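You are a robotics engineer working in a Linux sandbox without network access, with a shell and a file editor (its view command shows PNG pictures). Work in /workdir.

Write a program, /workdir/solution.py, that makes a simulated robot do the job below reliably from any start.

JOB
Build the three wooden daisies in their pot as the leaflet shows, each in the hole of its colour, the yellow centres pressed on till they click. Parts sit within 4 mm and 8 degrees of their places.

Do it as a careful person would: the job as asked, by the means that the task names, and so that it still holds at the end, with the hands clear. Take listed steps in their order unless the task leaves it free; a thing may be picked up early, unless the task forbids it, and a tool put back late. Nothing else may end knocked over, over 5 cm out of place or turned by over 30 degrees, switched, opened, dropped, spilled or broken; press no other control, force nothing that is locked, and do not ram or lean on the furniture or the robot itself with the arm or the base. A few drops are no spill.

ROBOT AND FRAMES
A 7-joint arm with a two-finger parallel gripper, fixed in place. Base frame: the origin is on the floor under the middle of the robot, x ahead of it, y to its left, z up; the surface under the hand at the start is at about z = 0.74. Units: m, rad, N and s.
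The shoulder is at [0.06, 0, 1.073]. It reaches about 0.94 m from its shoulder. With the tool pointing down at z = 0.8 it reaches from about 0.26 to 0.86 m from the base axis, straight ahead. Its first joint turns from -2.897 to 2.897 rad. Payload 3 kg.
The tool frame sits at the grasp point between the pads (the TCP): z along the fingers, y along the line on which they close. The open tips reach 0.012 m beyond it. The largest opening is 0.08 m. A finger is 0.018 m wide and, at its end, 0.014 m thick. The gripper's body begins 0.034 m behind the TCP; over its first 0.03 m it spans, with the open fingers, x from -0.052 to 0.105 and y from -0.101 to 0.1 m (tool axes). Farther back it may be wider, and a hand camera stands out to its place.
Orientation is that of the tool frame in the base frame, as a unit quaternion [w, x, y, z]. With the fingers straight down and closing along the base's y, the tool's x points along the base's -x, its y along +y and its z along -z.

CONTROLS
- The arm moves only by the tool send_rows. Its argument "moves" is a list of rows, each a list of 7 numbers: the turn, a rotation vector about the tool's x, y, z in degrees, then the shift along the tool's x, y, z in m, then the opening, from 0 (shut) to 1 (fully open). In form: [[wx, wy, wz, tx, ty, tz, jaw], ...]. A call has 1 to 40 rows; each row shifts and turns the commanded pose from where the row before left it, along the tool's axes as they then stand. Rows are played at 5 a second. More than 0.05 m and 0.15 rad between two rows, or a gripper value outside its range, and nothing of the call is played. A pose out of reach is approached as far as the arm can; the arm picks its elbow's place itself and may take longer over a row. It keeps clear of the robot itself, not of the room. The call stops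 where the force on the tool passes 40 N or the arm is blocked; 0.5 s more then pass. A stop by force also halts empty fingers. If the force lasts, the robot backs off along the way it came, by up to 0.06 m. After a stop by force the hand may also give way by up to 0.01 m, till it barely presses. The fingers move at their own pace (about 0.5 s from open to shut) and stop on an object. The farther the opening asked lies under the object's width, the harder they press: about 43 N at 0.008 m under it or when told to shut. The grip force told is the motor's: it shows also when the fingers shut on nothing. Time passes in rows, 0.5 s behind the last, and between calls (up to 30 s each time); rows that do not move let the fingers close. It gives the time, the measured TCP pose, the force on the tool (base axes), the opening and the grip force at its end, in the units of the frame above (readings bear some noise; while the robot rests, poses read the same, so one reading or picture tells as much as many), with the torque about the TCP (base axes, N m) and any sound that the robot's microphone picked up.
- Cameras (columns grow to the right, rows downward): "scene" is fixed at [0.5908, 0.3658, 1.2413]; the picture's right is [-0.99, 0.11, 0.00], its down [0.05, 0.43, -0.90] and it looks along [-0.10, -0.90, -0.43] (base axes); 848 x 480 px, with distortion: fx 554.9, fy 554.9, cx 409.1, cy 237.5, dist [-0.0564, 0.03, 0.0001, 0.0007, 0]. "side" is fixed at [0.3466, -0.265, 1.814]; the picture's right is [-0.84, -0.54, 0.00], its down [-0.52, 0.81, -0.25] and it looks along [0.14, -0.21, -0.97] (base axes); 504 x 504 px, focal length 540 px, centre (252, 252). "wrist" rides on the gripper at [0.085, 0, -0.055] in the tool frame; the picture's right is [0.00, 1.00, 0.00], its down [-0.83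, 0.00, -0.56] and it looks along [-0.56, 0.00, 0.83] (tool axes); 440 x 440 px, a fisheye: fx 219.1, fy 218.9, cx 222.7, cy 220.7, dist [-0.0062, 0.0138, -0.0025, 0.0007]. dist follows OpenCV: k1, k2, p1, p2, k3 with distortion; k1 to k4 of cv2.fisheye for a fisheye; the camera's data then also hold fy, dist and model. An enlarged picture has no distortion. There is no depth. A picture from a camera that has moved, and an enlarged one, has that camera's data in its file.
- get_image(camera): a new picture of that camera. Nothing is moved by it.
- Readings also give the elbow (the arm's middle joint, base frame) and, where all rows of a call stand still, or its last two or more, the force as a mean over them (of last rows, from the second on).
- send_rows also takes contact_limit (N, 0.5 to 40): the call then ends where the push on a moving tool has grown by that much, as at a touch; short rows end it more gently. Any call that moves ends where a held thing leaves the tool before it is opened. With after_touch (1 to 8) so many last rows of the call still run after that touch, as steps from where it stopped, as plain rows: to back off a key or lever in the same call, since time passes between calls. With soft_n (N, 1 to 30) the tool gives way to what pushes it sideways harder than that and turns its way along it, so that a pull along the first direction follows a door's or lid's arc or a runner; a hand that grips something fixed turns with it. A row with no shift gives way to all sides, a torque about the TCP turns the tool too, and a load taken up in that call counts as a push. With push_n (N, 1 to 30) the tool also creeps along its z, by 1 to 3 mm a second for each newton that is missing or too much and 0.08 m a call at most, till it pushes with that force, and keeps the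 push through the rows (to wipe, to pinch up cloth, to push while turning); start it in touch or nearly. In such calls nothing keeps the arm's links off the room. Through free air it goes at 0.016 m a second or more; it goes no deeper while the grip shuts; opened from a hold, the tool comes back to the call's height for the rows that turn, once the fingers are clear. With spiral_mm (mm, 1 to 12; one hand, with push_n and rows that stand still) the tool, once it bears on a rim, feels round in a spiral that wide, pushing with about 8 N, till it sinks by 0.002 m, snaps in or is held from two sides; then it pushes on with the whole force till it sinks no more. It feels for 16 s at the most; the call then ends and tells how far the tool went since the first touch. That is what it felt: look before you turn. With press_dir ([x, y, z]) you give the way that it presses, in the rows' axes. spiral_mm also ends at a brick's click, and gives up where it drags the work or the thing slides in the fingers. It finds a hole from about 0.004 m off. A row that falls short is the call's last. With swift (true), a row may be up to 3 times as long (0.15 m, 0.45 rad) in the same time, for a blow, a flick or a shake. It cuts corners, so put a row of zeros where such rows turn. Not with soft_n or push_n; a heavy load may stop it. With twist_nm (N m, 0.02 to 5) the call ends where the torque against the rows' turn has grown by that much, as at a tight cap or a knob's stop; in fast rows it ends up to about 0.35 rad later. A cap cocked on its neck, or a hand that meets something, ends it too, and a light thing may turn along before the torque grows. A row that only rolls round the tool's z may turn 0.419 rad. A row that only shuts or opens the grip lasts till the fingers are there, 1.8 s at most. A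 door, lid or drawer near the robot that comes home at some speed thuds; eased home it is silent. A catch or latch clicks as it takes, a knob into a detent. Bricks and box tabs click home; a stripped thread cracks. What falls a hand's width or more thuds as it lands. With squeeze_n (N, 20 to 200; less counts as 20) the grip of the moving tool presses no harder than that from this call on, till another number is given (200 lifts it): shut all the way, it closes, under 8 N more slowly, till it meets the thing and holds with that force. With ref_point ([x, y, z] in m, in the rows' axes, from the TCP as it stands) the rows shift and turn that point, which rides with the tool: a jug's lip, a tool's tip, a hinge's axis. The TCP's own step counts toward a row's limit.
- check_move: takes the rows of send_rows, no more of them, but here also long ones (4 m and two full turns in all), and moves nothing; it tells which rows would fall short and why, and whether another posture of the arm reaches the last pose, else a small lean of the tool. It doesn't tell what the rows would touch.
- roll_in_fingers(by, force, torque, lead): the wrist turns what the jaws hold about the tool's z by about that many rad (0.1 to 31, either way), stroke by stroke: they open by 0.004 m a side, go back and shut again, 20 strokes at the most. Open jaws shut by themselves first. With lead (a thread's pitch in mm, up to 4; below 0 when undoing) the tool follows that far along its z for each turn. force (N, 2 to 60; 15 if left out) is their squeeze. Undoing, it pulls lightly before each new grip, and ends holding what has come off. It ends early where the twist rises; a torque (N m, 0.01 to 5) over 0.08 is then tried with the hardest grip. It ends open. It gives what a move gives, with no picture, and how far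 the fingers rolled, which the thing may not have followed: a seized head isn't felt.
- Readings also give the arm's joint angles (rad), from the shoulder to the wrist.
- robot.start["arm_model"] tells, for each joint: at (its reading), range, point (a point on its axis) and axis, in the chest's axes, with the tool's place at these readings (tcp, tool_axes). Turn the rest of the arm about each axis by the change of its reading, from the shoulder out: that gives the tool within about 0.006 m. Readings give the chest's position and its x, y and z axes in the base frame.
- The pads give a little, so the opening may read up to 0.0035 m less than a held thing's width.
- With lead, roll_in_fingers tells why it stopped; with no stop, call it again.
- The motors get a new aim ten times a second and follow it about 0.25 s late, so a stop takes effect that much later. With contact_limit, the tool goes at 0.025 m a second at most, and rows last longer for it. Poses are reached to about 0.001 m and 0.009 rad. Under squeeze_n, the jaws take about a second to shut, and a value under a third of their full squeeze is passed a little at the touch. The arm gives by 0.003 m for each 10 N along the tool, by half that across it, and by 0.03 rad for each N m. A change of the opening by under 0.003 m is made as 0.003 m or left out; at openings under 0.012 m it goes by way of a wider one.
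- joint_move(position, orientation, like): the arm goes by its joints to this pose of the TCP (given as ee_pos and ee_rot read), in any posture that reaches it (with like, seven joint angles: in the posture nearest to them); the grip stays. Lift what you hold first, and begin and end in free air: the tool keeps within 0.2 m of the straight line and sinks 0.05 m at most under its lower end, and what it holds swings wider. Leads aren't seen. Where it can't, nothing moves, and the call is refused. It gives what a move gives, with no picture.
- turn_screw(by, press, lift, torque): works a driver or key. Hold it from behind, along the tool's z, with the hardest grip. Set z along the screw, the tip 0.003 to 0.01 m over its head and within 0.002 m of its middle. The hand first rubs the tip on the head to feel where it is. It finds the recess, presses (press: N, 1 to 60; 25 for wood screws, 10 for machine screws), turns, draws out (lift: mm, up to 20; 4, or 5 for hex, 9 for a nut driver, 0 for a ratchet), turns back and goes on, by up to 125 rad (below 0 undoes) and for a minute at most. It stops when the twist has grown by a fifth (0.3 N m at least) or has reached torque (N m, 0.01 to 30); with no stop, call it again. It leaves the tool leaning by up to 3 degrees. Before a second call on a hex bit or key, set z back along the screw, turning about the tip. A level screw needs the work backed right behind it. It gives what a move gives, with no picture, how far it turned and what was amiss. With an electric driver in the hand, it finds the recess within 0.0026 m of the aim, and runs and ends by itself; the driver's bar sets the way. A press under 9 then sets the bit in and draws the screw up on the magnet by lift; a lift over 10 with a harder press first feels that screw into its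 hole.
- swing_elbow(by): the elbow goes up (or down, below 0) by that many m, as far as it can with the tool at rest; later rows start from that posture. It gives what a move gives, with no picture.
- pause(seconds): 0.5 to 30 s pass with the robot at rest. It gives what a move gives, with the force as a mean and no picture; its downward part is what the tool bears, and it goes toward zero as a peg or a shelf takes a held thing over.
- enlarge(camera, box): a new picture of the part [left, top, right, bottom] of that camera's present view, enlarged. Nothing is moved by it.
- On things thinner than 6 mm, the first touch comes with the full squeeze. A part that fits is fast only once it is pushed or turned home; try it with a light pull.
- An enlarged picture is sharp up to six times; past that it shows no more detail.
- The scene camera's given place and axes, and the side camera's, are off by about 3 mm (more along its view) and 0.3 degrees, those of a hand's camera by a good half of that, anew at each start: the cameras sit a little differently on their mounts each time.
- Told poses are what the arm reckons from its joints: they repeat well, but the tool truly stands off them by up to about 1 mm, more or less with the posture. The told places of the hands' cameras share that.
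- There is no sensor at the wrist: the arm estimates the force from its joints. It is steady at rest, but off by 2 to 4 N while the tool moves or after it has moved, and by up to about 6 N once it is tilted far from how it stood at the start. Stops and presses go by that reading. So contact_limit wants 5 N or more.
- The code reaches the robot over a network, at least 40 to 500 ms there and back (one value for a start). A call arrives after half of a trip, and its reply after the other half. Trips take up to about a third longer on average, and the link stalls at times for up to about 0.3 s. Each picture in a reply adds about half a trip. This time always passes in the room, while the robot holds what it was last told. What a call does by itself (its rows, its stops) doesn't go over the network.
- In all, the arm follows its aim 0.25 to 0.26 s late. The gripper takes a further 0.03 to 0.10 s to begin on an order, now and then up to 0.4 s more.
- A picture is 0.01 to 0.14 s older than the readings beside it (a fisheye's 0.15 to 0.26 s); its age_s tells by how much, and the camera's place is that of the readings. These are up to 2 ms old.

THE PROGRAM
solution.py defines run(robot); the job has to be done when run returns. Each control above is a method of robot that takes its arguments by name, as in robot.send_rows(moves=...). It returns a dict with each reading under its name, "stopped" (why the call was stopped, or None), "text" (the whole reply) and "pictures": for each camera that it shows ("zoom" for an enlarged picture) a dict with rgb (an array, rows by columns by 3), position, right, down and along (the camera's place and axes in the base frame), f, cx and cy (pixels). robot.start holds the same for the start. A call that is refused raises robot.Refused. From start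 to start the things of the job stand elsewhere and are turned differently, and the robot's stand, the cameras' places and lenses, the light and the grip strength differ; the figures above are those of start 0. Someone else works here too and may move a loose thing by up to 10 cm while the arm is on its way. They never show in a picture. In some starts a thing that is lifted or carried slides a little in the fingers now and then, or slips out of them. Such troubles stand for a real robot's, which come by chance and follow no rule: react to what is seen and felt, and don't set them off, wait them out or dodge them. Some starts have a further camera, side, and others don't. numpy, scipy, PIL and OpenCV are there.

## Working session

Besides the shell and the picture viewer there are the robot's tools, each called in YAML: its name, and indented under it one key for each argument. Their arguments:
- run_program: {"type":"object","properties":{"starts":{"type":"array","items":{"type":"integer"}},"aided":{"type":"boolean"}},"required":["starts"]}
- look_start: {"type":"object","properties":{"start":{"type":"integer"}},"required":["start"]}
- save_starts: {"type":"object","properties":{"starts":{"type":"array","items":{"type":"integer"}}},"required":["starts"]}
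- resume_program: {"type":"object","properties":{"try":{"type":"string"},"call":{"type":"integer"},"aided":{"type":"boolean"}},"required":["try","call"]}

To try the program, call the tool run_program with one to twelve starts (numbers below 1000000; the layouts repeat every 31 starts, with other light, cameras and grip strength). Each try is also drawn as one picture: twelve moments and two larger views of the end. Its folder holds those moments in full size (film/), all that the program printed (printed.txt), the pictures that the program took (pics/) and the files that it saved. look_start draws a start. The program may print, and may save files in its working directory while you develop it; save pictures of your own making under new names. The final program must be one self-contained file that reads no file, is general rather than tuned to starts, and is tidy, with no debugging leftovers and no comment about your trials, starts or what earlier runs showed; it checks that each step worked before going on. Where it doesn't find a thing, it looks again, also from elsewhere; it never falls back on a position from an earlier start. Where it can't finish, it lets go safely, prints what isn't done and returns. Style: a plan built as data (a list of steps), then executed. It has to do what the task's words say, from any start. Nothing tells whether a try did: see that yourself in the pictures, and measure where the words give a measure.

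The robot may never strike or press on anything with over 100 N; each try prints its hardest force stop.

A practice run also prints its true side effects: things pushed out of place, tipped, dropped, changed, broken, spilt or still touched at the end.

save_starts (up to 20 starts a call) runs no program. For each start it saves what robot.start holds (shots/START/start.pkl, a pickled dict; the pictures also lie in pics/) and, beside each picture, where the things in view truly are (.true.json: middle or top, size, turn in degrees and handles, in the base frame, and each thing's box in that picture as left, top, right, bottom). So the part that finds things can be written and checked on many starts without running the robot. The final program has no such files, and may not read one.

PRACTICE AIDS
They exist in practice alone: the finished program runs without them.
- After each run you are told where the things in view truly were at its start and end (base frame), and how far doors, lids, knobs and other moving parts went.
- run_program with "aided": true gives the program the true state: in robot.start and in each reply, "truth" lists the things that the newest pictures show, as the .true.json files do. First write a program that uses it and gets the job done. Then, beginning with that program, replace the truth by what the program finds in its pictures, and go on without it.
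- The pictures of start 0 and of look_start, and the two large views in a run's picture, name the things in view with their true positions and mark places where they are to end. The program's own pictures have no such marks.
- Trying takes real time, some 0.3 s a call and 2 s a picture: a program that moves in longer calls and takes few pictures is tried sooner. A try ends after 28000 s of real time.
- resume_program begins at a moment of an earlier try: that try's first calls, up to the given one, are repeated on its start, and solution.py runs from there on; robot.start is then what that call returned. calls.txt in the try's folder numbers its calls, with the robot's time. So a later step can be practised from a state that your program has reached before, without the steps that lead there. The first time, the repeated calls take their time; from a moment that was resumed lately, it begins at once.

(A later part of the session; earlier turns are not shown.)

```bash
cd /workdir && cat dev/p4_robot.py dev/p5_look.py
```

```text
# ---------------------------------------------------------------- the hand

SQUEEZE = 36
TOUCH = 6


class Mishap(Exception):
    """A step did not go as planned; it may be tried again."""


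class Hand:
    """Moves the tool, keeps its readings and takes the hand camera's pictures."""

    def __init__(self, robot):
        self.robot, self.chain = robot, Chain(robot.start)
        self.lens = robot.start['pictures']['wrist']
        self.read(robot.start)
        self.aim, self.jaw = self.tool, self.opening
        self.mount = inverse(self.tool) @ camera_pose(self.lens)
        self.mount_error, self.balance = np.zeros(3), np.ones(3)
        self.clicks = 0

    def read(self, reply):
        w, x, y, z = reply['ee_rot']
        self.tool = pose(reply['ee_pos'], Rotation.from_quat([x, y, z, w]).as_matrix())
        self.angles, self.opening = np.array(reply['joint angles']), reply['opening']
        self.force = np.array(reply['ft_force'])

    def follow(self, poses, **options):
        """Go through the poses, one a row; gives the reason if the robot stopped."""
        jaw = float(np.clip(self.jaw / FULL_OPENING, 0, 1))
        for first in range(0, len(poses), 40):
            batch = poses[first:first + 40]
            rows = [[*(turn_between(A, B) / DEG).tolist(), *apply(inverse(A), B[:3, 3]).tolist(), jaw]
                    for A, B in zip([self.aim] + batch, batch)]
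            reply = self.robot.send_rows(moves=rows, **options)
            self.read(reply)
            self.clicks += any(word in str(reply.get('heard')) for word in ('snap', 'click'))
            self.aim = self.tool if reply['stopped'] else batch[-1]
            if reply['stopped']:
                return reply['stopped']
        return None

    def go(self, legs):
        """Go along a route through free air."""
        poses = [T for leg in legs if leg for T in leg[2:-1:3] + [leg[-1]] * 2]
        stopped = self.follow(poses + poses[-1:])
        if not stopped and np.linalg.norm(self.tool[:3, 3] - self.aim[:3, 3]) > 5 * MM:
            self.aim, stopped = self.tool, 'it fell short'
        if stopped:
            raise Mishap(f'the arm stopped on its way: {stopped}')

    def step(self, change, stride=0.02, **options):
        """Shift and turn the tool by a small pose change given in its own frame."""
        swing = turn_between(np.eye(4), change)
        count = int(max(np.linalg.norm(change[:3, 3]) / stride, np.linalg.norm(swing) / 0.06)) + 1
        return self.follow([self.aim @ pose(change[:3, 3] * t, turn(swing * t))
                            for t in np.arange(1, count + 1) / count], **options)

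    def shift(self, by, stride=0.02, **options):
        return self.step(pose(by @ self.aim[:3, :3]), stride, **options)

    def feel(self, goal, stride=4 * MM, limit=TOUCH):
        """Go to a nearby pose, but stop at a touch."""
        return self.step(inverse(self.tool) @ goal, stride, contact_limit=limit)

    def settle(self, goal, pivot, within):
        """Correct the pose until a point that rides with the tool is right, seen from above."""
        for _ in range(8):
            miss = apply(goal, pivot) - apply(self.tool, pivot)
            if np.hypot(*miss[:2]) < within and abs(miss[2]) < 1 * MM:
                return
            stopped = self.shift(0.75 * miss)
            if stopped:
                raise Mishap(f'the arm stopped: {stopped}')

    def grip(self, opening):
        self.jaw = opening
        self.follow([self.aim], squeeze_n=SQUEEZE)

    def lift_elbow(self):
        """Bring the elbow back up if it has wandered to one side."""
        if abs(self.angles[2]) > 0.45:
            self.read(self.robot.swing_elbow(by=0.2))
            self.aim = self.tool

    def view(self, picture):
        tool = camera_pose(picture) @ inverse(self.mount)
        camera = tool @ shifted(self.mount, self.mount_error)
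        return View(picture, camera, tool, self.opening, self.balance)

    def overview(self):
        return self.view(self.robot.get_image(camera='wrist')['pictures']['wrist'])

    def close_up(self, point, radius):
        """An enlarged view of a ball in the room; the whole picture if that lies at its edge."""
        whole = View(self.lens, self.tool @ shifted(self.mount, self.mount_error))
        pixel, size = whole.project(point), np.array(whole.rgb.shape[1::-1])
        off = np.linalg.norm(pixel - size / 2) / self.lens['f']
        if off > 50 * DEG:
            return self.overview()
        spread = min(np.arctan(radius / np.linalg.norm(point - whole.eye)), (72 * DEG - off) / 1.4)
        half = int(max(self.lens['f'] * spread, 34))
        corner = np.clip(pixel.round().astype(int) - half, 0, size - 2 * half)
        reply = self.robot.enlarge(camera='wrist', box=[*corner.tolist(), *(corner + 2 * half).tolist()])
        return self.view(reply['pictures']['zoom'])

    def measure_mount(self):
        """Find how far the camera sits off its told place from the open fingertips."""
        views = [self.close_up(apply(self.tool, (5 * MM, side * 47 * MM, 3 * MM)), 16 * MM)
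                 for side in (1, -1)]
        tool = views[0].tool
        for view in views:
            view.hand = []
        T, score = fit(OPEN_FINGERTIPS, tool, views, (3, 3, 3, 0, 0, 0), reach=4 * MM)
        if score > 0.45:
            self.mount_error = self.mount_error - apply(inverse(tool), T[:3, 3])
        return score > 0.45


# ---------------------------------------------------------------- the things on the table

@dataclass(eq=False)
class Part:
    kind: Kind
    pose: np.ndarray
    daisy: str = None       # the colour of the daisy that it is built into

    def middle(self):
        return apply(self.pose, self.kind.middle)


@dataclass(eq=False)
class Patch:
    """A patch of colour in a picture, laid on a level plane."""
    colour: str
    middle: np.ndarray
    area: float
    length: float
    direction: float
    eye: np.ndarray
    view: View = None

    def at_height(self, z):
        return self.eye + (self.middle - self.eye) * (z - self.eye[2]) / (self.middle[2] - self.eye[2])

    def kinds(self):
        """The parts that could make such a patch."""
        if self.colour in ('blue', 'pink', 'white') and self.area < max(0.3 * self.length ** 2, 3e-4):
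            return []
        return [kind for kind in KINDS.values() if kind.colour == self.colour
                and 0.8 * kind.radius < self.length < 2.6 * kind.radius + 0.015]


@dataclass
class Scene:
    """Where everything is thought to be."""
    pot: np.ndarray = None
    board: np.ndarray = None
    leaflet: np.ndarray = None
    parts: list = field(default_factory=list)

    def solids(self, but=()):
        if self.board is None:
            return [(TABLE, pose((0, 0, TABLE_Z + 0.2)))]
        things = [(POT.bulk, self.pot), (BOARD.bulk, self.board)]
        things += [] if self.leaflet is None else [(LEAFLET.bulk + [WALL], self.leaflet)]
        things += [(part.kind.bulk, part.pose) for part in self.parts if part not in but]
        return [(piece, T) for pieces, T in things for piece in pieces]

    def screens(self, but=()):
        """The solids that can hide a part."""
        return [(piece, T) for piece, T in self.solids(but) if piece not in (TABLE, PLATE)]

    def coloured(self, but=()):
        """The solids that show in the colours of the parts."""
        return [(piece, T) for piece, T in self.solids(but) if piece not in BOARD.bulk]

    def on_board(self, points, border=0.0):
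        flat = apply(inverse(self.board), points)[..., :2]
        return (np.abs(flat) < PLATE.high[:2] - border).all(-1)

    def on_pot(self, points):
        return np.linalg.norm((points - self.pot[:3, 3])[..., :2], axis=-1) < POT_TOP_RADIUS

    def floor(self, points, border=0.0):
        """The height of the table, the board or the pot under these points."""
        return self.board[2, 3] + (POT_HEIGHT * self.on_pot(points)
                                   - BOARD_THICKNESS * ~self.on_board(points, border))

    def support(self, point):
        """The height of what a part stands on at this point."""
        spot = apply(inverse(self.board), point) * [1, 1, 0] + 3 * MM * UP
        return self.floor(point) + RAIL_HEIGHT * any(rails.distance(spot) < 0 for rails in RAILS)

    def loose(self, kind=None):
        return [part for part in self.parts if part.daisy is None and kind in (None, part.kind)]

    def stack(self, daisy):
        return [part for part in self.parts if part.daisy == daisy]

    def seat(self, kind, daisy):
        """The pose in which a part belongs, on what the daisy has so far."""
        stack, spin = self.stack(daisy), spin_of(self.pot)
        if kind.is_stem:
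            return upright(apply(self.pot, [*HOLES[daisy] * MM, -HOLE_DEPTH]), spin)
        stem = stack[0]
        if kind.name == 'leaf sleeve':
            height, spin = HOLE_DEPTH, spin + LEAF_SPINS[daisy]
        else:
            height = stem.kind.neck + sum(part.kind.height for part in stack[2:])
        axes = stem.pose[:3, :3] @ turn((spin - spin_of(stem.pose)) * UP)
        return pose(apply(stem.pose, height * UP), axes)

    def lean(self, daisy, point):
        """Tip a daisy in its hole, so that its axis passes through a point."""
        stem = self.stack(daisy)[0].pose
        axes = turn(np.cross(stem[:3, 2], unit(point - stem[:3, 3]))) @ stem[:3, :3]
        change = pose(stem[:3, 3], axes) @ inverse(stem)
        for part in self.stack(daisy):
            part.pose = change @ part.pose


def patches(view, colours, middle, half, scene=None, known=(), grain=1.5 * MM):
    """The patches of these colours on a level square, but for those that known solids explain."""
    steps = np.arange(-half, half, grain)
    points = middle + np.stack([*np.meshgrid(steps, steps), np.zeros((len(steps),) * 2)], -1)
    pixels = view.project(points)
    seen, found = view.inside(pixels), []
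    for colour in colours:
        mask = seen & (sample(view.likeness(colour), pixels) > 0.5)
        if colour == 'white':
            brightness, board = sample(view.rgb.max(2), pixels), seen & scene.on_board(points)
            mask &= brightness > 1.4 * (np.percentile(brightness[board], 40) if board.any() else 0)
        mask[mask] = ~view.hidden(view.eye + 1.3 * (points[mask] - view.eye), known, slack=-4 * MM)
        joined = cv2.dilate(mask.astype(np.uint8), np.ones((3, 3), np.uint8))
        count, labels = cv2.connectedComponents(joined)
        for label in range(1, count):
            spots = points[mask & (labels == label)]
            if len(spots) * grain ** 2 > (9 * MM) ** 2:
                direction = bearing(np.linalg.eigh(np.cov(spots[:, :2].T))[1][:, 1])
                found.append(Patch(colour, spots.mean(0), len(spots) * grain ** 2,
                                   np.ptp(spots @ level(direction)), direction, view.eye))
    return found


def pot_guesses(view):
    """Poses of the pot from pink and blue patches that lie as its rings do."""
    top = np.array([*(view.eye + 0.2 * unit(view.camera[:3, 2] * [1, 1, 0]))[:2],
                    TABLE_Z + BOARD_THICKNESS + POT_HEIGHT])
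    rings = [patch for patch in patches(view, ('pink', 'blue'), top, 0.55)
             if patch.length < 42 * MM]
    pink, blue = (np.array([*HOLES[colour], 0]) * MM for colour in ('pink', 'blue'))
    guesses = []
    for a, b in itertools.permutations(rings, 2):
        misfit = abs(np.linalg.norm(b.middle - a.middle) - np.linalg.norm(blue - pink))
        if (a.colour, b.colour) == ('pink', 'blue') and misfit < 10 * MM:
            spin = bearing(b.middle - a.middle) - bearing(blue - pink)
            place = (a.middle + b.middle - turn(spin * UP) @ (pink + blue)) / 2
            guesses.append((misfit + 0.3 * abs(a.length + b.length - 50 * MM), upright(place, spin)))
    return [T for _, T in sorted(guesses, key=lambda guess: guess[0])]


def tidy(kind, T):
    """The same pose of a round part, with its y axis level."""
    if kind.order:
        return T
    y = unit(np.cross(UP, T[:3, 2]) + 1e-3 * np.array([0, 1, 0]))
    x = unit(np.cross(y, T[:3, 2]))
    return pose(T[:3, 3], np.array([x, np.cross(T[:3, 2], x), T[:3, 2]]).T)


def resting_axes(kind, direction):
    """The ways in which a part may lie, as rounds of rotations: the usual ones come first."""
    def leaning(lean, headings, spins):
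        return [turn(heading * UP) @ turn([0, lean * DEG, 0]) @ turn(spin * UP)
                for heading in headings for spin in spins]

    around = np.linspace(0, 2 * np.pi, 8, endpoint=False)
    if kind.is_stem:
        return [leaning(90, (direction, direction + np.pi), [0])]
    if kind.name == 'yellow centre':
        return [leaning(0, [0], [0]) + leaning(97, around, [0]) + leaning(180, [0], [0])]
    if kind.name == 'leaf sleeve':
        return [leaning(0, [0], direction + np.array([0, -30, 30, -60, 60, 90]) * DEG),
                leaning(90, around + direction, [np.pi / 2]) + leaning(25, around, around[:4])
                + leaning(180, [0], around[:4])]
    spins = np.arange(3) * 2 * np.pi / kind.order / 3
    overturned = leaning(180, [0], spins) if kind.name.startswith('large') else []
    return [leaning(0, [0], spins), leaning(24, around, spins) + overturned]


def visible_share(kind, T, view, screens):
    points = apply(T, kind.skin)
    return np.mean(view.inside(view.project(points)) & ~view.hidden(points, screens, 1.5 * MM))


def refit(kind, T, views, scene, screens):
    """A loose part's pose, out of the floor, and set on its support if it stands upright."""
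    T, score = fit(kind, T, views, (3, 3, 2, 4, 4, 6), 3 * MM, screens)
    corners, sight = apply(T, kind.corners), views[0].eye - T[:3, 3]
    floors = np.minimum(scene.floor(corners, 4 * MM), scene.floor(corners.mean(0), -kind.radius))
    sunk = (floors - corners[:, 2]).max()
    if 1.2 * MM < sunk < 8 * MM:
        T, score = fit(kind, shifted(T, sight * sunk / sight[2]), views, (2, 2, 0.2, 2, 2, 4),
                       2.5 * MM, screens)
    over = T[2, 3] - scene.support(T[:3, 3])
    if lean_of(T) < (5 if kind.order else 10) * DEG and abs(over) < 3.5 * MM:
        stands = upright(T[:3, 3] - sight * over / sight[2], spin_of(T))
        return fit(kind, stands, views, (2, 2, 0.4, 0, 0, 4), 2.5 * MM, screens)
    return T, score


def identify(sightings, scene, screens):
    """The part that best explains the patches seen at one place, or None."""
    sightings = sorted(sightings, key=lambda patch: -patch.area)
    first, views = sightings[0], [patch.view for patch in sightings]
    floor, best = min(scene.support(first.middle), first.middle[2]), (0.0, None, None)
    for round_ in range(2):
        for kind in first.kinds():
            for axes in (resting_axes(kind, first.direction) + [[]])[round_]:
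                mass = kind.neck / 2 * UP if kind.is_stem else kind.middle
                height = floor + (axes @ mass)[2] - (kind.corners @ axes[2]).min()
                place = first.at_height(height + 0.2 * (height - floor))
                guess = pose((*place[:2], height) - axes @ mass, axes)
                T, score = fit(kind, guess, views[:2], (6, 6, 4, 9, 9, 12), 6 * MM, screens, most=110)
                shown = max(visible_share(kind, T, view, screens) for view in views[:2])
                if T[:3, 2] @ axes[:, 2] > np.cos((20 if kind.order else 40) * DEG):
                    best = max(best, (score * min(1, shown / 0.6), kind, T), key=lambda entry: entry[0])
        if best[0] > 0.55:
            break
    score, kind, T = best
    if score > 0.28:
        T, score = refit(kind, T, views, scene, screens)
    return Part(kind, tidy(kind, T)) if score > 0.36 else None


# ---------------------------------------------------------------- looking for things

class Lookout:
    """Carries the camera about the table and keeps the scene up to date."""

    def __init__(self, robot):
        self.hand, self.scene = Hand(robot), Scene()
        self.load = None        # the kind of part in the fingers
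        self.grip = None        # where they have it
        self.hold = None        # its pose in the tool's frame
        self.last_seen = None   # where a part was last, before it went missing

    def skin(self):
        load = () if self.load is None else apply(self.hold, self.load.skin)
        return hand_skin(max(self.hand.opening, self.hand.jaw), load)

    def way_to(self, goal):
        hand = self.hand
        return route(hand.chain, Room(self.scene.solids()), hand.angles, hand.aim, goal,
                     self.skin(), low=self.load is not None)

    def travel(self, goal):
        legs = self.way_to(goal)
        if legs is None:
            raise Mishap('there is no clear way')
        self.hand.go(legs)

    def look_at(self, point, distance, side=0.0):
        """Turn the camera on a point, from the robot's side or so far round from there."""
        hand, room = self.hand, Room(self.scene.solids())
        heading = bearing(point - hand.chain.shoulder) + side
        for farther, tilt in itertools.product((0, 0.06, 0.12), (-15, 0, 15)):
            axes = tool_axes(heading, tilt * DEG)
            eye = point - (distance + farther) * axes @ hand.mount[:3, 2]
            goal = pose(eye - axes @ hand.mount[:3, 3], axes)
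            cost = awkwardness(hand.chain, room, goal, FULL_OPENING, 0.0)
            legs = self.way_to(goal) if cost is not None and cost < 0.8 else None
            if legs:
                hand.go(legs)
                return True
        return False

    def find_pot(self):
        """Find the pot roughly: from where the hand is, else from other places."""
        hand, start = self.hand, self.hand.tool[:3, 3].copy()
        for sweep in (None, 0.0, 0.5, -0.5, 1.0, -1.0, 1.5, -1.5):
            if sweep is not None:
                point = 0.68 * level(bearing(start) + sweep) + TABLE_Z * UP
                if not self.look_at(point, 0.45):
                    continue
            overview = hand.overview()
            for guess in pot_guesses(overview)[:5]:
                view = hand.close_up(guess[:3, 3], 0.085)
                T, score = fit(POT, guess, [view], (8, 8, 2, 0, 0, 8), 8 * MM)
                if score > 0.45 and view.enlarged:
                    return T, overview
        raise Mishap('the pot is not to be seen')

    def survey(self):
        """Measure the camera, the pot, the board, the leaflet and the stems; then find the rest."""
        hand, scene = self.hand, self.scene
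        hand.grip(FULL_OPENING)
        pot, overview = self.find_pot()
        scene.pot, scene.board = pot, pot @ inverse(POT_ON_BOARD)
        hand.balance = hand.balance * self.white_balance(overview)
        overviews, of_pot, of_seats, measured = [], [], [[] for _ in RACK_SEATS], False
        for x in (0.15, -0.07, -0.3):
            if self.look_at(apply(scene.board, (x, 0.03, 0)), 0.4):
                measured = measured or hand.measure_mount()
                overviews.append(hand.overview())
                of_pot.append(hand.close_up(pot[:3, 3], 0.08))
                for seat, views in zip(RACK_SEATS, of_seats):
                    if x < 0:
                        views.append(hand.close_up(apply(scene.board, seat + 0.085 * UP), 0.085))
        scene.pot, score = fit(POT, pot, of_pot, (5, 5, 4, 0, 0, 4), 5 * MM)
        if score < 0.35 or not measured:
            raise Mishap('the pot and the fingertips could not be measured')
        guess = scene.pot @ inverse(POT_ON_BOARD)
        scene.board = fit(BOARD, guess, overviews, (3, 3, 0, 0, 0, 1), 6 * MM,
                          [(POT.bulk[0], scene.pot)])[0]
        self.find_stems(of_seats)
        self.find_leaflet(overviews)
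        self.search_table()

    def white_balance(self, overview):
        """Gains for red, green and blue that give the board its bluish grey."""
        spots = [(x, y, 0) for x in np.arange(-0.39, 0.4, 0.02) for y in np.arange(-0.15, 0.16, 0.02)]
        points = apply(self.scene.board, spots)
        pixels = overview.project(points)
        pixels = pixels[overview.inside(pixels) & ~overview.hidden(points, self.scene.screens(), -0.005)]
        gains = np.array([0.93, 0.97, 1.1]) / np.median(sample(overview.rgb, pixels[None])[0], 0)
        return gains / gains.mean()

    def find_stems(self, of_seats):
        scene, stems = self.scene, [kind for kind in KINDS.values() if kind.is_stem]
        scene.parts = []
        fits = [{kind: fit(kind, upright(apply(scene.board, seat)), views,
                           (2, 2, 0.5, 1.5, 1.5, 0), 5 * MM, scene.screens(), pivot=np.zeros(3))
                 for kind in stems} for seat, views in zip(RACK_SEATS, of_seats)]
        order = max(itertools.permutations(stems),
                    key=lambda kinds: sum(found[kind][1] for found, kind in zip(fits, kinds)))
        scene.parts = [Part(kind, found[kind][0]) for found, kind in zip(fits, order)
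                       if found[kind][1] > 0.3]

    def find_leaflet(self, overviews):
        scene = self.scene
        fits = [fit(LEAFLET, scene.board @ pose((x, 0.187, -BOARD_THICKNESS)), overviews,
                    (15, 15, 0, 0, 0, 2), 15 * MM, scene.screens(), pivot=np.zeros(3))
                for x in np.arange(-0.15, 0.16, 0.025)]
        scene.leaflet = max(fits, key=lambda entry: entry[1])[0]

    def missing(self):
        have = [part.kind.name for part in self.scene.parts]
        wanted = [step.part for step in PLAN if step.action == 'mount']
        return {name for name in wanted if have.count(name) < wanted.count(name)}

    def search_table(self):
        """Look over the whole table, and again from elsewhere while a part is missing."""
        board = self.scene.board
        for distance, side, places in (
                (0.36, 0.0, ((-0.3, -0.03), (0, 0.02), (0.27, 0.04))),
                (0.3, 0.7, ((0.35, 0), (0.1, 0.1), (-0.2, 0.1), (-0.35, -0.1))),
                (0.3, -0.7, ((-0.4, -0.25), (-0.1, -0.25), (0.3, -0.2), (0.4, 0.1), (0, 0.1),
                             (-0.35, 0.12)))):
            self.search([(apply(board, (x, y, 0)), distance, side) for x, y in places],
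                        apply(board, (0, -0.05, 0)), 0.62)
            if not self.missing():
                return

    def search_near(self, point, half=0.26):
        point = np.array([*point[:2], self.scene.board[2, 3]])
        self.search([(point, 0.27, side) for side in (-0.6, 0.6)], point, half)

    def search_pot(self):
        top = self.scene.pot[:3, 3]
        self.search([(top, 0.27, side) for side in (-0.9, 0.0, 0.9)], top, 0.1)

    def find_missing(self):
        """Look for a lost part: where it was last, then on the pot, then all over the table."""
        if self.missing() and self.last_seen is not None:
            self.search_near(self.last_seen)
        if self.missing():
            self.search_pot()
        if self.missing():
            self.search_table()

    def search(self, lookouts, middle, half):
        """Add the parts seen from these lookouts on a level square, and drop those that have left."""
        hand, scene, groups = self.hand, self.scene, []
        on_pot = middle[2] > scene.board[2, 3] + POT_HEIGHT / 2
        middle = np.array([*middle[:2], scene.board[2, 3] + on_pot * POT_HEIGHT + 8 * MM])
        for lookout in lookouts:
            if lookout and not self.look_at(*lookout):
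                continue
            overview = hand.overview()
            scene.parts = [part for part in scene.parts if not self.has_left(part, overview)]
            colours = {KINDS[name].colour for name in self.missing()} | set(() if on_pot else HUES)
            known = [entry for entry in scene.coloured() if not (on_pot and entry[0] in POT.bulk)]
            for patch in patches(overview, sorted(colours), middle, half, scene, known):
                x, y, _ = apply(inverse(scene.board), patch.middle)
                group = next((group for group in groups if group[0].colour == patch.colour and
                              np.linalg.norm(group[0].middle - patch.middle) < 0.022), [])
                if (patch.kinds() and len(group) < 3 and abs(x) < 0.58 and -0.45 < y < 0.33
                        and unit(patch.middle - overview.eye)[2] < -0.55
                        and (scene.on_pot(patch.middle) or not on_pot)):
                    patch.view = hand.close_up(patch.middle, max(0.04, patch.length - 0.02))
                if patch.view is not None and patch.view.enlarged:
                    groups += [] if group else [group]
                    group.append(patch)
        for group in sorted(groups, key=lambda group: -sum(patch.area for patch in group)):
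            if not hidden(group[0].eye, group[0].middle[None], scene.coloured(), 0.0)[0]:
                part = identify(group, scene, scene.screens())
                if part is not None:
                    scene.parts = [other for other in scene.parts if other.daisy or
                                   np.linalg.norm(other.middle() - part.middle()) > 0.012] + [part]

    def has_left(self, part, overview):
        """Whether a loose part ought to show in a view, and nothing of its colour does."""
        if part.daisy or part.kind.colour == 'white':
            return False
        points = apply(part.pose, part.kind.middle + 0.7 * (part.kind.skin - part.kind.middle))
        pixels = overview.project(points)
        shown = overview.inside(pixels, 30) & ~overview.hidden(points, self.scene.screens([part]), -3 * MM)
        return (shown.mean() > 0.7 and np.linalg.norm(part.middle() - overview.eye) < 0.45
                and sample(overview.likeness(part.kind.colour), pixels[None, shown]).mean() < 0.1)
```

```bash
cd /workdir && cat dev/p2_vision.py; cat dev/sab.py; cat dev/dbg.py; cat dev/lib.py; cat lg.sh
```

```text
# ---------------------------------------------------------------- pictures

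# Middle hue, hue tolerance (degrees) and least saturation: in plain light, then in glare.
HUES = {'green': [(138, 42, 0.22)], 'blue': [(200, 19, 0.36), (187, 17, 0.25)],
        'pink': [(333, 27, 0.20), (307, 21, 0.11)], 'yellow': [(50, 13, 0.48), (56, 12, 0.38)]}
POINTING_ERROR = 0.1 * DEG
GRAZING = np.sin(10 * DEG)


def ramp(value, middle, width):
    return np.clip((value - middle) / width + 0.5, 0, 1)


def camera_pose(picture):
    return pose(picture['position'], rigid([picture['right'], picture['down'], picture['along']]))


class View:
    """A picture, its camera, and the hand as it stood then."""

    def __init__(self, picture, camera=None, tool=None, opening=0.0, balance=(1, 1, 1)):
        self.lens = picture
        self.rgb = np.asarray(picture['rgb'], np.float32) * np.float32(balance)
        self.camera = camera_pose(picture) if camera is None else camera
        self.eye, self.tool = self.camera[:3, 3], tool
        self.hand = [] if tool is None else hand_solids(tool, opening)
        self.enlarged, self.cache = picture.get('model') != 'fisheye', {}

    def project(self, points):
        """Pixels (column, row) of points in the base frame."""
        q = (np.asarray(points) - self.eye) @ self.camera[:3, :3]
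        k = self.lens.get('dist', (0, 0, 0, 0))
        if self.lens.get('model') == 'fisheye':
            off = np.hypot(q[..., 0], q[..., 1]) + 1e-12
            a = np.arctan2(off, q[..., 2])
            scale = a * (1 + k[0] * a ** 2 + k[1] * a ** 4 + k[2] * a ** 6 + k[3] * a ** 8) / off
        else:
            depth = np.maximum(q[..., 2], 1e-4)
            r2 = np.minimum((q[..., 0] ** 2 + q[..., 1] ** 2) / depth ** 2, 2.0)
            scale = (1 + k[0] * r2 + k[1] * r2 ** 2) / depth
        focal = [self.lens['f'], self.lens.get('fy', self.lens['f'])]
        return q[..., :2] * scale[..., None] * focal + [self.lens['cx'], self.lens['cy']]

    def inside(self, pixels, border=3):
        size = np.array(self.rgb.shape[1::-1])
        within = ((pixels > border) & (pixels < size - 1 - border)).all(-1)
        if self.lens.get('model') == 'fisheye':
            within &= np.linalg.norm(pixels - size / 2, axis=-1) < 0.52 * size[0]
        return within

    def hidden(self, points, solids, slack=0.15 * MM):
        return hidden(self.eye, points, self.hand + list(solids), slack)

    def likeness(self, colour):
        """How well each pixel fits a colour, from 0 to 1."""
        if colour not in self.cache:
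            soft = cv2.GaussianBlur(self.rgb, (0, 0), 0.8) / 255
            hue, saturation, value = cv2.split(cv2.cvtColor(soft, cv2.COLOR_RGB2HSV))
            if colour == 'any':
                fits = np.ones_like(value)
            elif colour == 'white':
                fits = ((1 - ramp(saturation, 0.25, 0.1)) * ramp(value, 0.25, 0.2)
                        * (1 - self.likeness('pink')))
            else:
                fits = ramp(value, 0.04, 0.04) * np.max(
                    [ramp(tolerance, np.abs(wrap(hue - middle, 360)), 0.4 * tolerance)
                     * ramp(saturation, least, 0.5 * min(least, 0.24))
                     for middle, tolerance, least in HUES[colour]], 0)
            self.cache[colour] = fits.astype(np.float32)
        return self.cache[colour]

    def slopes(self, blur):
        """The gradient of log brightness per channel, scaled to the height of a step."""
        if blur not in self.cache:
            soft = cv2.GaussianBlur(np.log(self.rgb + 20), (0, 0), blur)
            gain = 2.5 * np.hypot(blur, 0.9) / 8 / np.sqrt(3)
            self.cache[blur] = [cv2.Sobel(soft, cv2.CV_32F, *d, scale=gain) for d in ((1, 0), (0, 1))]
        return self.cache[blur]


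def sample(image, pixels):
    pixels = pixels.astype(np.float32)
    return cv2.remap(image, pixels[..., 0], pixels[..., 1], cv2.INTER_LINEAR,
                     borderMode=cv2.BORDER_REPLICATE)


def hidden(eye, points, solids, slack=0.15 * MM):
    """Which points cannot be seen from the eye for the (Convex, pose) pairs."""
    covered = np.zeros(len(points), bool)
    for piece, T in solids:
        back = inverse(T)
        start, ends = apply(back, eye), apply(back, points)
        middle, sight = (piece.low + piece.high) / 2 - start, ends - start
        along = np.clip(sight @ middle / (sight * sight).sum(1), 0, 1)
        near = ~covered & (np.linalg.norm(sight * along[:, None] - middle, axis=1)
                           < np.linalg.norm(piece.high - piece.low) / 2 - min(slack, 0))
        if near.any():
            covered[near] = piece.hides(start, ends[near], slack)
    return covered


# ---------------------------------------------------------------- laying a shape over pictures

def outline(shape, T, view, screens, most):
    """Indices of the shape's edge points that show in a view, and which border the background."""
    point, _, first, second = shape.edges.transpose(1, 0, 2)
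    sight = unit(apply(inverse(T), view.eye) - point)
    facing1, facing2 = (first * sight).sum(1), (second * sight).sum(1)
    contour = ((facing1 > 0) != (facing2 > 0)) & ~shape.is_rim
    crease = (facing1 > 0) & (facing2 > 0) & ((first * second).sum(1) < 0.5)
    chosen = np.flatnonzero(np.where(shape.is_rim, facing1 > GRAZING, contour | crease))
    chosen = chosen[view.inside(view.project(apply(T, point[chosen])))]
    if len(chosen) > 2 * most:
        chosen = chosen[np.linspace(0, len(chosen) - 1, 2 * most).astype(int)]
    world, own = apply(T, point[chosen]), [(piece, T) for piece in shape.pieces]
    covered = view.hidden(world, screens) | (~shape.is_rim[chosen] & hidden(view.eye, world, own))
    chosen = chosen[~covered]
    if len(chosen) > most:
        chosen = chosen[np.linspace(0, len(chosen) - 1, most).astype(int)]
    beside = apply(T, point[chosen] + 1.0 * MM * unit(first[chosen] + second[chosen]))
    beyond = view.eye + 3 * (beside - view.eye)
    outer = contour[chosen] & ~hidden(view.eye, beyond, own, 0.0)
    plain = outer | (np.maximum(facing1, facing2)[chosen] > GRAZING)
    return chosen[plain], outer[plain]


def match_edges(shape, T, view, chosen, outer, reach):
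    """Look across each edge point for the picture's edge.

    Gives the points, the directions in which they were sought (base frame), how far off
    the edge is there (m), the size of a pixel there (m) and how convincing the edge is.
    """
    point, tangent, first, second = shape.edges[chosen].transpose(1, 0, 2)
    point, tangent = apply(T, point), tangent @ T[:3, :3].T
    across = unit(np.cross(tangent, point - view.eye))
    sight = unit(point - view.eye)
    outward = np.where(shape.is_rim[chosen, None], second, unit(first) + unit(second)) @ T[:3, :3].T
    across *= np.where((across * (outward - sight * (outward * sight).sum(1, keepdims=True))).sum(1)
                       < 0, -1, 1)[:, None]
    pixel = view.project(point)
    ahead = unit(view.project(point + 1e-4 * tangent) - pixel)
    normal = ahead[:, ::-1] * [1, -1]
    gain = ((view.project(point + 1e-4 * across) - pixel) * normal).sum(1) / 1e-4
    normal *= np.sign(gain)[:, None]
    grain = 1 / np.maximum(np.abs(gain), 1.0)
    span = max(reach / np.median(grain), 3.0)
    stride = 1 if span < 14 else 2 if span < 36 else 3
    steps = np.arange(-int(span / stride) - 1, int(span / stride) + 2) * stride
    lines = pixel[:, None] + steps[:, None] * normal[:, None]
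    gx, gy = (sample(g, lines) for g in view.slopes(0.9 * stride))
    nx, ny = normal[:, 0, None, None], normal[:, 1, None, None]
    height = np.linalg.norm(gx * nx + gy * ny, axis=2)
    strength = np.maximum(height - np.linalg.norm(gx * ny - gy * nx, axis=2), 0)
    merit = strength ** 2 / (strength ** 2 + 0.09 ** 2) * (0.75 + 0.25 * np.minimum(strength, 1))
    merit *= view.inside(lines, 1)
    for colour in set(shape.colours[chosen]) - {'any'}:
        rows = shape.colours[chosen] == colour
        near = 1.5 + stride
        within, deeper, without = (
            sample(view.likeness(colour), lines[rows] + aside * normal[rows, None])
            for aside in (-near, -max(near, 1.2 * MM / np.median(grain)), near))
        merit[rows] *= 0.08 + 0.92 * np.maximum(within, 0.9 * deeper)
        if colour != 'white':
            merit[rows] *= 1 - 0.7 * without * outer[rows, None]
    left, middle, right = height[:, :-2], height[:, 1:-1], height[:, 2:]
    merit = merit[:, 1:-1] * ((middle >= left) & (middle > right))
    best = (merit * np.exp(-(steps[1:-1] / span) ** 2 * 1.5)).argmax(1)
    at = np.arange(len(best)), best
    between = 0.5 * (left[at] - right[at]) / np.minimum(left[at] - 2 * middle[at] + right[at], -1e-6)
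    offset = (steps[1:-1][best] + stride * np.clip(between, -0.5, 0.5)) * grain
    return point, across, offset, grain, merit[at]


def fit(shape, guess, views, leeway, reach=4 * MM, screens=(), held=False, pivot=None, most=260):
    """The pose near the guess at which the shape's edges lie on those of the views.

    leeway: the doubt in the guess, as three shifts (mm) and three turns (degrees) about the
    pivot.  With held, poses and leeway are in the tool's frame, else in the base frame.
    Several views may each see the shape a little shifted, as the camera never points quite as
    told.  Gives the pose and the share of the edges that were found.
    """
    pivot = shape.middle if pivot is None else pivot
    frames = [view.tool if held else np.eye(4) for view in views]
    astray = [POINTING_ERROR * np.linalg.norm(apply(F @ guess, pivot) - view.eye) * (len(views) > 1)
              for view, F in zip(views, frames)]
    doubts = np.r_[np.multiply(leeway, [MM] * 3 + [DEG] * 3), np.repeat(astray, 3)]
    prior, moved, T = np.diag(1 / (doubts + 1e-7) ** 2), np.zeros(len(doubts)), guess
    reaches = [max(reach * 0.62 ** (k // 2), 0.4 * MM) for k in range(14)]
    for count, reach in enumerate(reaches[:reaches.index(reaches[-1]) + 2]):
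        seen = [shifted(F @ T, by) for F, by in zip(frames, moved[6:].reshape(-1, 3))]
        if count in (0, 2, 5, 8):
            shown = [outline(shape, W, view, screens, most) for view, W in zip(views, seen)]
        found = []
        for view, F, W, own, (chosen, outer) in zip(views, frames, seen, np.eye(len(views)), shown):
            if len(chosen) > 5:
                point, across, offset, grain, merit = match_edges(shape, W, view, chosen, outer, reach)
                twist = np.cross(point - apply(W, pivot), across)
                rows = np.hstack([across @ F[:3, :3], twist @ F[:3, :3], np.kron(own, across)])
                found.append((rows, offset, grain, merit, np.full(len(merit), min(1, 30 / len(merit)))))
        if not found:
            return guess, 0.0
        rows, offset, grain, merit, share = (np.concatenate(column) for column in zip(*found))
        noise = np.maximum(0.7 * grain, 0.2 * reach)
        step = np.zeros(len(moved))
        for _ in range(4):
            weight = share * merit / noise ** 2 / (1 + ((offset - rows @ step) / (1.5 * noise)) ** 2)
            step = np.linalg.solve((rows.T * weight) @ rows + prior,
                                   (rows.T * weight) @ offset - prior @ moved)
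        moved += step
        axes = turn(step[3:6]) @ T[:3, :3]
        T = pose(apply(T, pivot) + step[:3] - axes @ pivot, axes)
    miss = (offset - rows @ step) / np.maximum(1.8 * grain, 0.35 * MM)
    return T, float(np.mean(merit * np.exp(-miss ** 2)))


def best_fit(shape, guesses, *arguments, **options):
    """The best of the fits from several guesses, of which the first is the likeliest."""
    fits = [fit(shape, guess, *arguments, **options) for guess in guesses]
    return max(fits, key=lambda entry: entry[1] * (1.12 if entry is fits[0] else 1))


# ======== practice only: let parts go on purpose, to try the recovery
import random, zlib
DROP={'stem':0.25,'sleeve':0.35,'bloom':0.3,'centre':0.4}; MISSPIN=0.5; SALT=1
_rng=random.Random(); _B=[None]; _dropped=set()
_binit=Lookout.__init__
def _bi(self,robot):
    _binit(self,robot); _B[0]=self; _rng.seed(zlib.crc32(np.asarray(robot.start['pictures']['wrist']['rgb']).tobytes())+SALT)
Lookout.__init__=_bi
_go=Hand.go
def _sgo(self,legs):
    b=_B[0]
    if b is not None and b.load is not None and getattr(b,'sab',None):
        b.sab=False; poses=[T for leg in legs for T in leg]; k=max(1,int(_rng.random()*len(poses)))
        _go(self,[poses[:k]]); log('SABOTAGE drop',b.load.name,f'at {k}/{len(poses)}',self.tool[:3,3]*1000); _print('SABOTAGE drop',b.load.name,np.round(self.tool[:3,3],3))
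        self.grip(b.grip.width+6*MM); self.follow([self.aim]*2); self.grip(0.0)
        raise Mishap('the arm stopped on its way: the held thing left the tool')
    _go(self,legs)
Hand.go=_sgo
_mount=Builder.mount
def _smount(self,name,daisy):
    if (name,daisy) not in _dropped:
        _dropped.add((name,daisy)); self.sab=_rng.random()<DROP[name.split()[-1]]
        self.misspin=(name=='leaf sleeve' and _rng.random()<MISSPIN)*_rng.choice([-1,1])*_rng.uniform(7,35)*DEG
        if self.misspin: log('SABOTAGE spin',self.misspin/DEG); _print('SABOTAGE spin',round(self.misspin/DEG))
    LEAF_SPINS[daisy]+=self.misspin
    try: _mount(self,name,daisy)
    finally: LEAF_SPINS[daisy]-=self.misspin
Builder.mount=_smount


# ======== practice logging (not part of the final program)
import os, sys, time, pickle
np.set_printoptions(precision=2,suppress=True,linewidth=190)
_LOG=open('log.txt','w'); _T0=time.time(); _N=[0]; _TRUTH={}; _CALLS=[0]
def log(*a): print(f'[{time.time()-_T0:5.0f} c{_CALLS[0]}]',*a,file=_LOG,flush=True)
_print=print
def print(*a,**k):
    if 'file' in k or not str(a[0]).startswith('  '): _print(*a,**k)
    if 'file' not in k: log('PRINT',*a)
def ps(T): return f"{np.round(T[:3,3]*1000,1)} lean {lean_of(T)/DEG:.1f} spin {spin_of(T)/DEG:.1f}"
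def pt(T):
    h,l=heading_and_lean(T); return f"{np.round(T[:3,3]*1000,1)} head {h/DEG:.0f} tilt {-l[1]/DEG:.0f} roll {l[0]/DEG:.0f}"
def overlay(shape,T,view,screens=(),held=False):
    im=np.ascontiguousarray(np.clip(view.rgb,0,255).astype(np.uint8)[:,:,::-1])
    W=view.tool@T if held else T
    ch,outer=outline(shape,W,view,screens,200)
    for (u,v),o in zip(view.project(apply(W,shape.edges[ch,0])),outer):
        cv2.circle(im,(int(u*16),int(v*16)),11,(0,0,255) if o else (0,255,255),-1,cv2.LINE_AA,4)
    return im
def _name(shape): return getattr(shape,'name',None) or [k for k,v in globals().items() if v is shape][0]
def _near(name,p):
    n={'yellow centre':'daisy centre','blue stem':'short stem','pink stem':'medium stem','white stem':'long stem'}.get(name,name)
    c=[t for t in _TRUTH.get('all',[]) if t['name']==n]
    if not c: return ''
    t=min(c,key=lambda t:np.linalg.norm(t['centre']-p)); return f"err {(p-t['centre'])*1000} (true yaw {t['yaw']} tilt {t['tilt']})"
_PICS={}
class _P(pickle.Pickler):
    def persistent_id(s,o):
        if isinstance(o,View): return ('view',*o.lens['_id'],o.camera,o.tool,o.hand,o._bal)
        if isinstance(o,(Convex,Shape)): return ('obj',GER[id(o)])
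_vinit=View.__init__
def _vi(self,picture,camera=None,tool=None,opening=0.0,balance=(1,1,1)):
    _vinit(self,picture,camera,tool,opening,balance); self._bal=balance
View.__init__=_vi
_fit=fit
def fit(shape,guess,views,leeway,reach=4*MM,screens=(),held=False,pivot=None,most=260):
    T,s=_fit(shape,guess,views,leeway,reach,screens,held,pivot,most)
    who=sys._getframe(1).f_code.co_name
    if most>=200 and who not in ('find_leaflet','find_stems','<listcomp>','<dictcomp>','best_fit'): _report(who,shape,guess,views,leeway,reach,screens,held,pivot,T,s)
    return T,s
_best=best_fit
def best_fit(shape,guesses,views,leeway,reach=4*MM,screens=(),held=False,pivot=None):
    T,s=_best(shape,guesses,views,leeway,reach,screens,held,pivot)
    _report(sys._getframe(1).f_code.co_name,shape,guesses[0],views,leeway,reach,screens,held,pivot,T,s); return T,s
def _report(who,shape,guess,views,leeway,reach,screens,held,pivot,T,s):
    if 1:
        _N[0]+=1; name=_name(shape); W=views[-1].tool@T if held and views else T
        log(f'  fit#{_N[0]} {who} {name}{" held" if held else ""} n={len(views)} score {s:.2f} {ps(T) if not held else T[:3,3]*1000} moved {(T[:3,3]-guess[:3,3])*1000} {turn_between(guess,T)/DEG}',_near(name,apply(W,shape.middle)))
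        os.makedirs('fits',exist_ok=True)
        _P(open(f'fits/{_N[0]:03d}.pkl','wb')).dump(dict(shape=shape,guess=guess,views=views,leeway=leeway,reach=reach,screens=list(screens),held=held,pivot=pivot,result=T,score=s,who=who,truth=_TRUTH.get('all')))
        if views: cv2.imwrite(f'fits/{_N[0]:03d}.jpg',np.hstack([overlay(shape,T,v,screens,held) for v in views]))
class _Robot:
    def __init__(s,r): s._r=r; s.start=r.start; s.Refused=r.Refused
    def __getattr__(s,n):
        f=getattr(s._r,n)
        def g(**k):
            _CALLS[0]+=1
            try: r=f(**k)
            except Exception as e: log('REFUSED',n,e); raise
            for c,p in (r.get('pictures') or {}).items(): p['_id']=(_CALLS[0],c)
            if r.get('truth') is not None:
                seen=r['truth']; _TRUTH['all']=seen+[t for t in _TRUTH.get('all',[]) if not any(u['name']==t['name'] and (np.linalg.norm(np.subtract(u['centre'],t['centre']))<.02 or t['name'] not in('daisy centre','leaf sleeve')) for u in seen)]
            if n=='swing_elbow': log('    swing',np.array(r['ee_pos'])*1000,'q',np.array(r['joint angles']),r['stopped'])
            if n=='send_rows':
                o={a:b for a,b in k.items() if a!='moves'}
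                if o or r['stopped'] or r.get('heard') or len(k['moves'])>3: log(f'    rows {len(k["moves"])} {o} ->',np.array(r['ee_pos'])*1000,'F',r['ft_force'],'open',r['opening'],r['finger_force'],'q',np.array(r['joint angles']),(r['stopped'] or '')[:150],r.get('heard') or '')
            return r
        return g
_identify=identify
def identify(sightings,scene,screens):
    t=time.time(); p=_identify(sightings,scene,screens); f=sightings[0]
    log('identify',f.colour,len(sightings),'at',apply(inverse(scene.board),f.middle)*1000,f'area {f.area*1e6:.0f} len {f.length*1000:.0f} ->',p and p.kind.name,f'{time.time()-t:.1f}s')
    if p is None: _N[0]+=1; log(f'  pic#{_N[0]}'); cv2.imwrite(f'fits/{_N[0]:03d}.jpg',np.hstack([np.clip(s.view.rgb,0,255).astype(np.uint8)[:,:,::-1] for s in sightings]))
    return p
_route=route
def route(chain,room,angles,start,goal,skin,low):
    t=time.time(); legs=_route(chain,room,angles,start,goal,skin,low)
    log('  route to',pt(goal),legs and [len(l) for l in legs],legs and [int(T[2,3]*1000) for T in legs[1][::6]],f'{time.time()-t:.1f}s'); return legs
_choices=Builder.choices
def _ch(self,part,daisy):
    t=time.time(); c=_choices(self,part,daisy)
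    log(' choices',part.kind.name,apply(inverse(self.scene.board),part.middle())*1000,len(c),[(float(round(x.cost,1)),round(x.grasp.tilt/DEG),int(x.detour)) for x in c[:4]],f'{time.time()-t:.1f}s'); return c
Builder.choices=_ch
def save_state(b,step):
    os.makedirs('states',exist_ok=True)
    h={k:v for k,v in b.hand.__dict__.items() if k not in('robot','chain','lens')}
    d=dict(hand=h,chain=b.hand.chain.__dict__,lens={k:v for k,v in b.hand.lens.items() if k!='rgb'},scene=dict(pot=b.scene.pot,board=b.scene.board,leaflet=b.scene.leaflet),
           parts=[(p.kind.name,p.pose,p.daisy) for p in b.scene.parts],step=PLAN.index(step) if step in PLAN else -1)
    pickle.dump(d,open(f'states/{_CALLS[0]}.pkl','wb'))
def load_state(robot,d):
    b=Builder.__new__(Builder); b.hand=Hand.__new__(Hand); b.hand.__dict__.update(d['hand']); b.hand.robot=robot
    b.hand.chain=Chain.__new__(Chain); b.hand.chain.__dict__.update(d['chain']); b.hand.lens=dict(d['lens'],rgb=np.zeros((440,440,3),np.uint8))
    b.scene=Scene(**d['scene'],parts=[Part(KINDS[n],T,da) for n,T,da in d['parts']]); b.load=b.grip=b.hold=b.last_seen=None
    return b
_carry=carry_out
def carry_out(builder,step):
    log('=== STEP',step); save_state(builder,step); r=_carry(builder,step); sc=builder.scene
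    if step.action=='survey' and r: pickle.dump(dict(pot=sc.pot,board=sc.board,leaflet=sc.leaflet,parts=[(p.kind.name,p.pose) for p in sc.parts]),open('scene.pkl','wb'))
    return r
_run=run
def run(robot):
    try: (globals().get('experiment') or _run)(_Robot(robot))
    except Exception:
        import traceback; log(traceback.format_exc()); raise
"""offline helpers: exec the program parts, load pictures and replay logged fits"""
import glob,json,pickle,sys,time,os
_src=''.join(open(f).read() for f in sorted(glob.glob('/workdir/dev/p[0-9]*.py')))
exec(compile(_src,'sol','exec'),globals())
exec(open('/workdir/dev/vis.py').read(),globals())
exec(open('/workdir/dev/reg.py').read(),globals())
def picture(run,n,cam='zoom'):
    # n = the dbg call number (as in log.txt and calls.txt)
    calls=[int(l.split()[0]) for l in open(f'{run}/calls.txt') if l.split()[-1] in('enlarge','get_image')]
    files=sorted((f for f in os.listdir(f'{run}/pics') if f.endswith('.png') and not f.startswith('000_')),key=lambda f:int(f.split('_')[0]))
    f=f'{run}/pics/'+files[calls.index(n)]
    p=json.load(open(f[:-3]+'json')); p['rgb']=cv2.imread(f)[:,:,::-1]; return p
def load_fit(run,n):
    class U(pickle.Unpickler):
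        def persistent_load(s,k):
            if k[0]=='obj': return REG[k[1]]
            _,num,cam,camera,tool,hand,bal=k
            v=View(picture(run,num,cam),camera,tool,0.0,bal); v.hand=hand; return v
    return U(open(f'{run}/fits/{n:03d}.pkl','rb')).load()
def load_builder(run,call=None):
    calls=sorted(int(f[:-4]) for f in os.listdir(f'{run}/states'))
    d=pickle.load(open(f'{run}/states/{max(c for c in calls if call is None or c<=call)}.pkl','rb'))
    b=Builder.__new__(Builder); b.hand=Hand.__new__(Hand); b.hand.__dict__.update(d['hand']); b.hand.robot=None
    b.hand.chain=Chain.__new__(Chain); b.hand.chain.__dict__.update(d['chain']); b.hand.lens=dict(d['lens'],rgb=np.zeros((440,440,3),np.uint8))
    b.scene=Scene(**d['scene'],parts=[Part(KINDS[n],T,da) for n,T,da in d['parts']]); b.load=b.grip=b.hold=b.last_seen=None
    return b
def pt(T):
    h,l=heading_and_lean(T); return f"{np.round(T[:3,3]*1000,1)} head {h/DEG:.0f} tilt {-l[1]/DEG:.0f} roll {l[0]/DEG:.0f}"
#!/bin/bash
# lg.sh run from-pattern [to-pattern]: condensed log
awk -v a="$2" -v b="${3:-ZZZZ}" '$0~a{on=1} on&&$0~b&&!($0~a){exit} on' /workdir/runs/$1*/log.txt | grep -v "route to.*\]\|squeeze_n.*\]  $\|rows .* {} .*\]  $" | sed 's/np.float64//g; s/ q \[[^]]*\]//; s/contact_limit/cl/; s/  */ /g; s/(true yaw/(yaw/' | cut -c1-${W:-200}
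```

```bash
cd /workdir && grep -n "cannot be reached to turn\|SABOTAGE spin" runs/018_*/log.txt | cut -c1-200; ls runs/018_start3/states | sort -n | tr '\n' ' '; grep -n "STEP turn" runs/018_*/log.txt | head -30
```

```text
runs/018_start10/log.txt:153:[  348 c167] SABOTAGE spin 22.29789821569005
runs/018_start10/log.txt:214:[  495 c219] PRINT The leaves of the blue daisy cannot be reached to turn them.
runs/018_start10/log.txt:216:[  495 c219] SABOTAGE spin -25.268349214122676
runs/018_start10/log.txt:248:[  592 c252] PRINT The leaves of the pink daisy cannot be reached to turn them.
runs/018_start4/log.txt:148:[  284 c141] SABOTAGE spin 9.085036715026614
runs/018_start4/log.txt:181:[  365 c180] PRINT The leaves of the blue daisy cannot be reached to turn them.
runs/018_start4/log.txt:214:[  478 c217] SABOTAGE spin -21.698898903347015
runs/018_start4/log.txt:245:[  530 c249] PRINT The leaves of the white daisy cannot be reached to turn them.
runs/018_start5/log.txt:198:[  433 c171] SABOTAGE spin -10.611379721175801
runs/018_start5/log.txt:234:[  518 c221] PRINT The leaves of the pink daisy cannot be reached to turn them.
0.pkl 55.pkl 76.pkl 111.pkl 140.pkl 221.pkl runs/018_start10/log.txt:212:[  490 c218] === STEP turn leaves the leaf sleeve of the blue daisy
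runs/018_start10/log.txt:246:[  588 c251] === STEP turn leaves the leaf sleeve of the pink daisy
runs/018_start10/log.txt:278:[  679 c283] === STEP turn leaves the leaf sleeve of the white daisy
runs/018_start4/log.txt:179:[  360 c179] === STEP turn leaves the leaf sleeve of the blue daisy
runs/018_start4/log.txt:212:[  478 c217] === STEP turn leaves the leaf sleeve of the pink daisy
runs/018_start4/log.txt:243:[  526 c248] === STEP turn leaves the leaf sleeve of the white daisy
runs/018_start5/log.txt:196:[  433 c171] === STEP turn leaves the leaf sleeve of the blue daisy
runs/018_start5/log.txt:232:[  513 c220] === STEP turn leaves the leaf sleeve of the pink daisy
```

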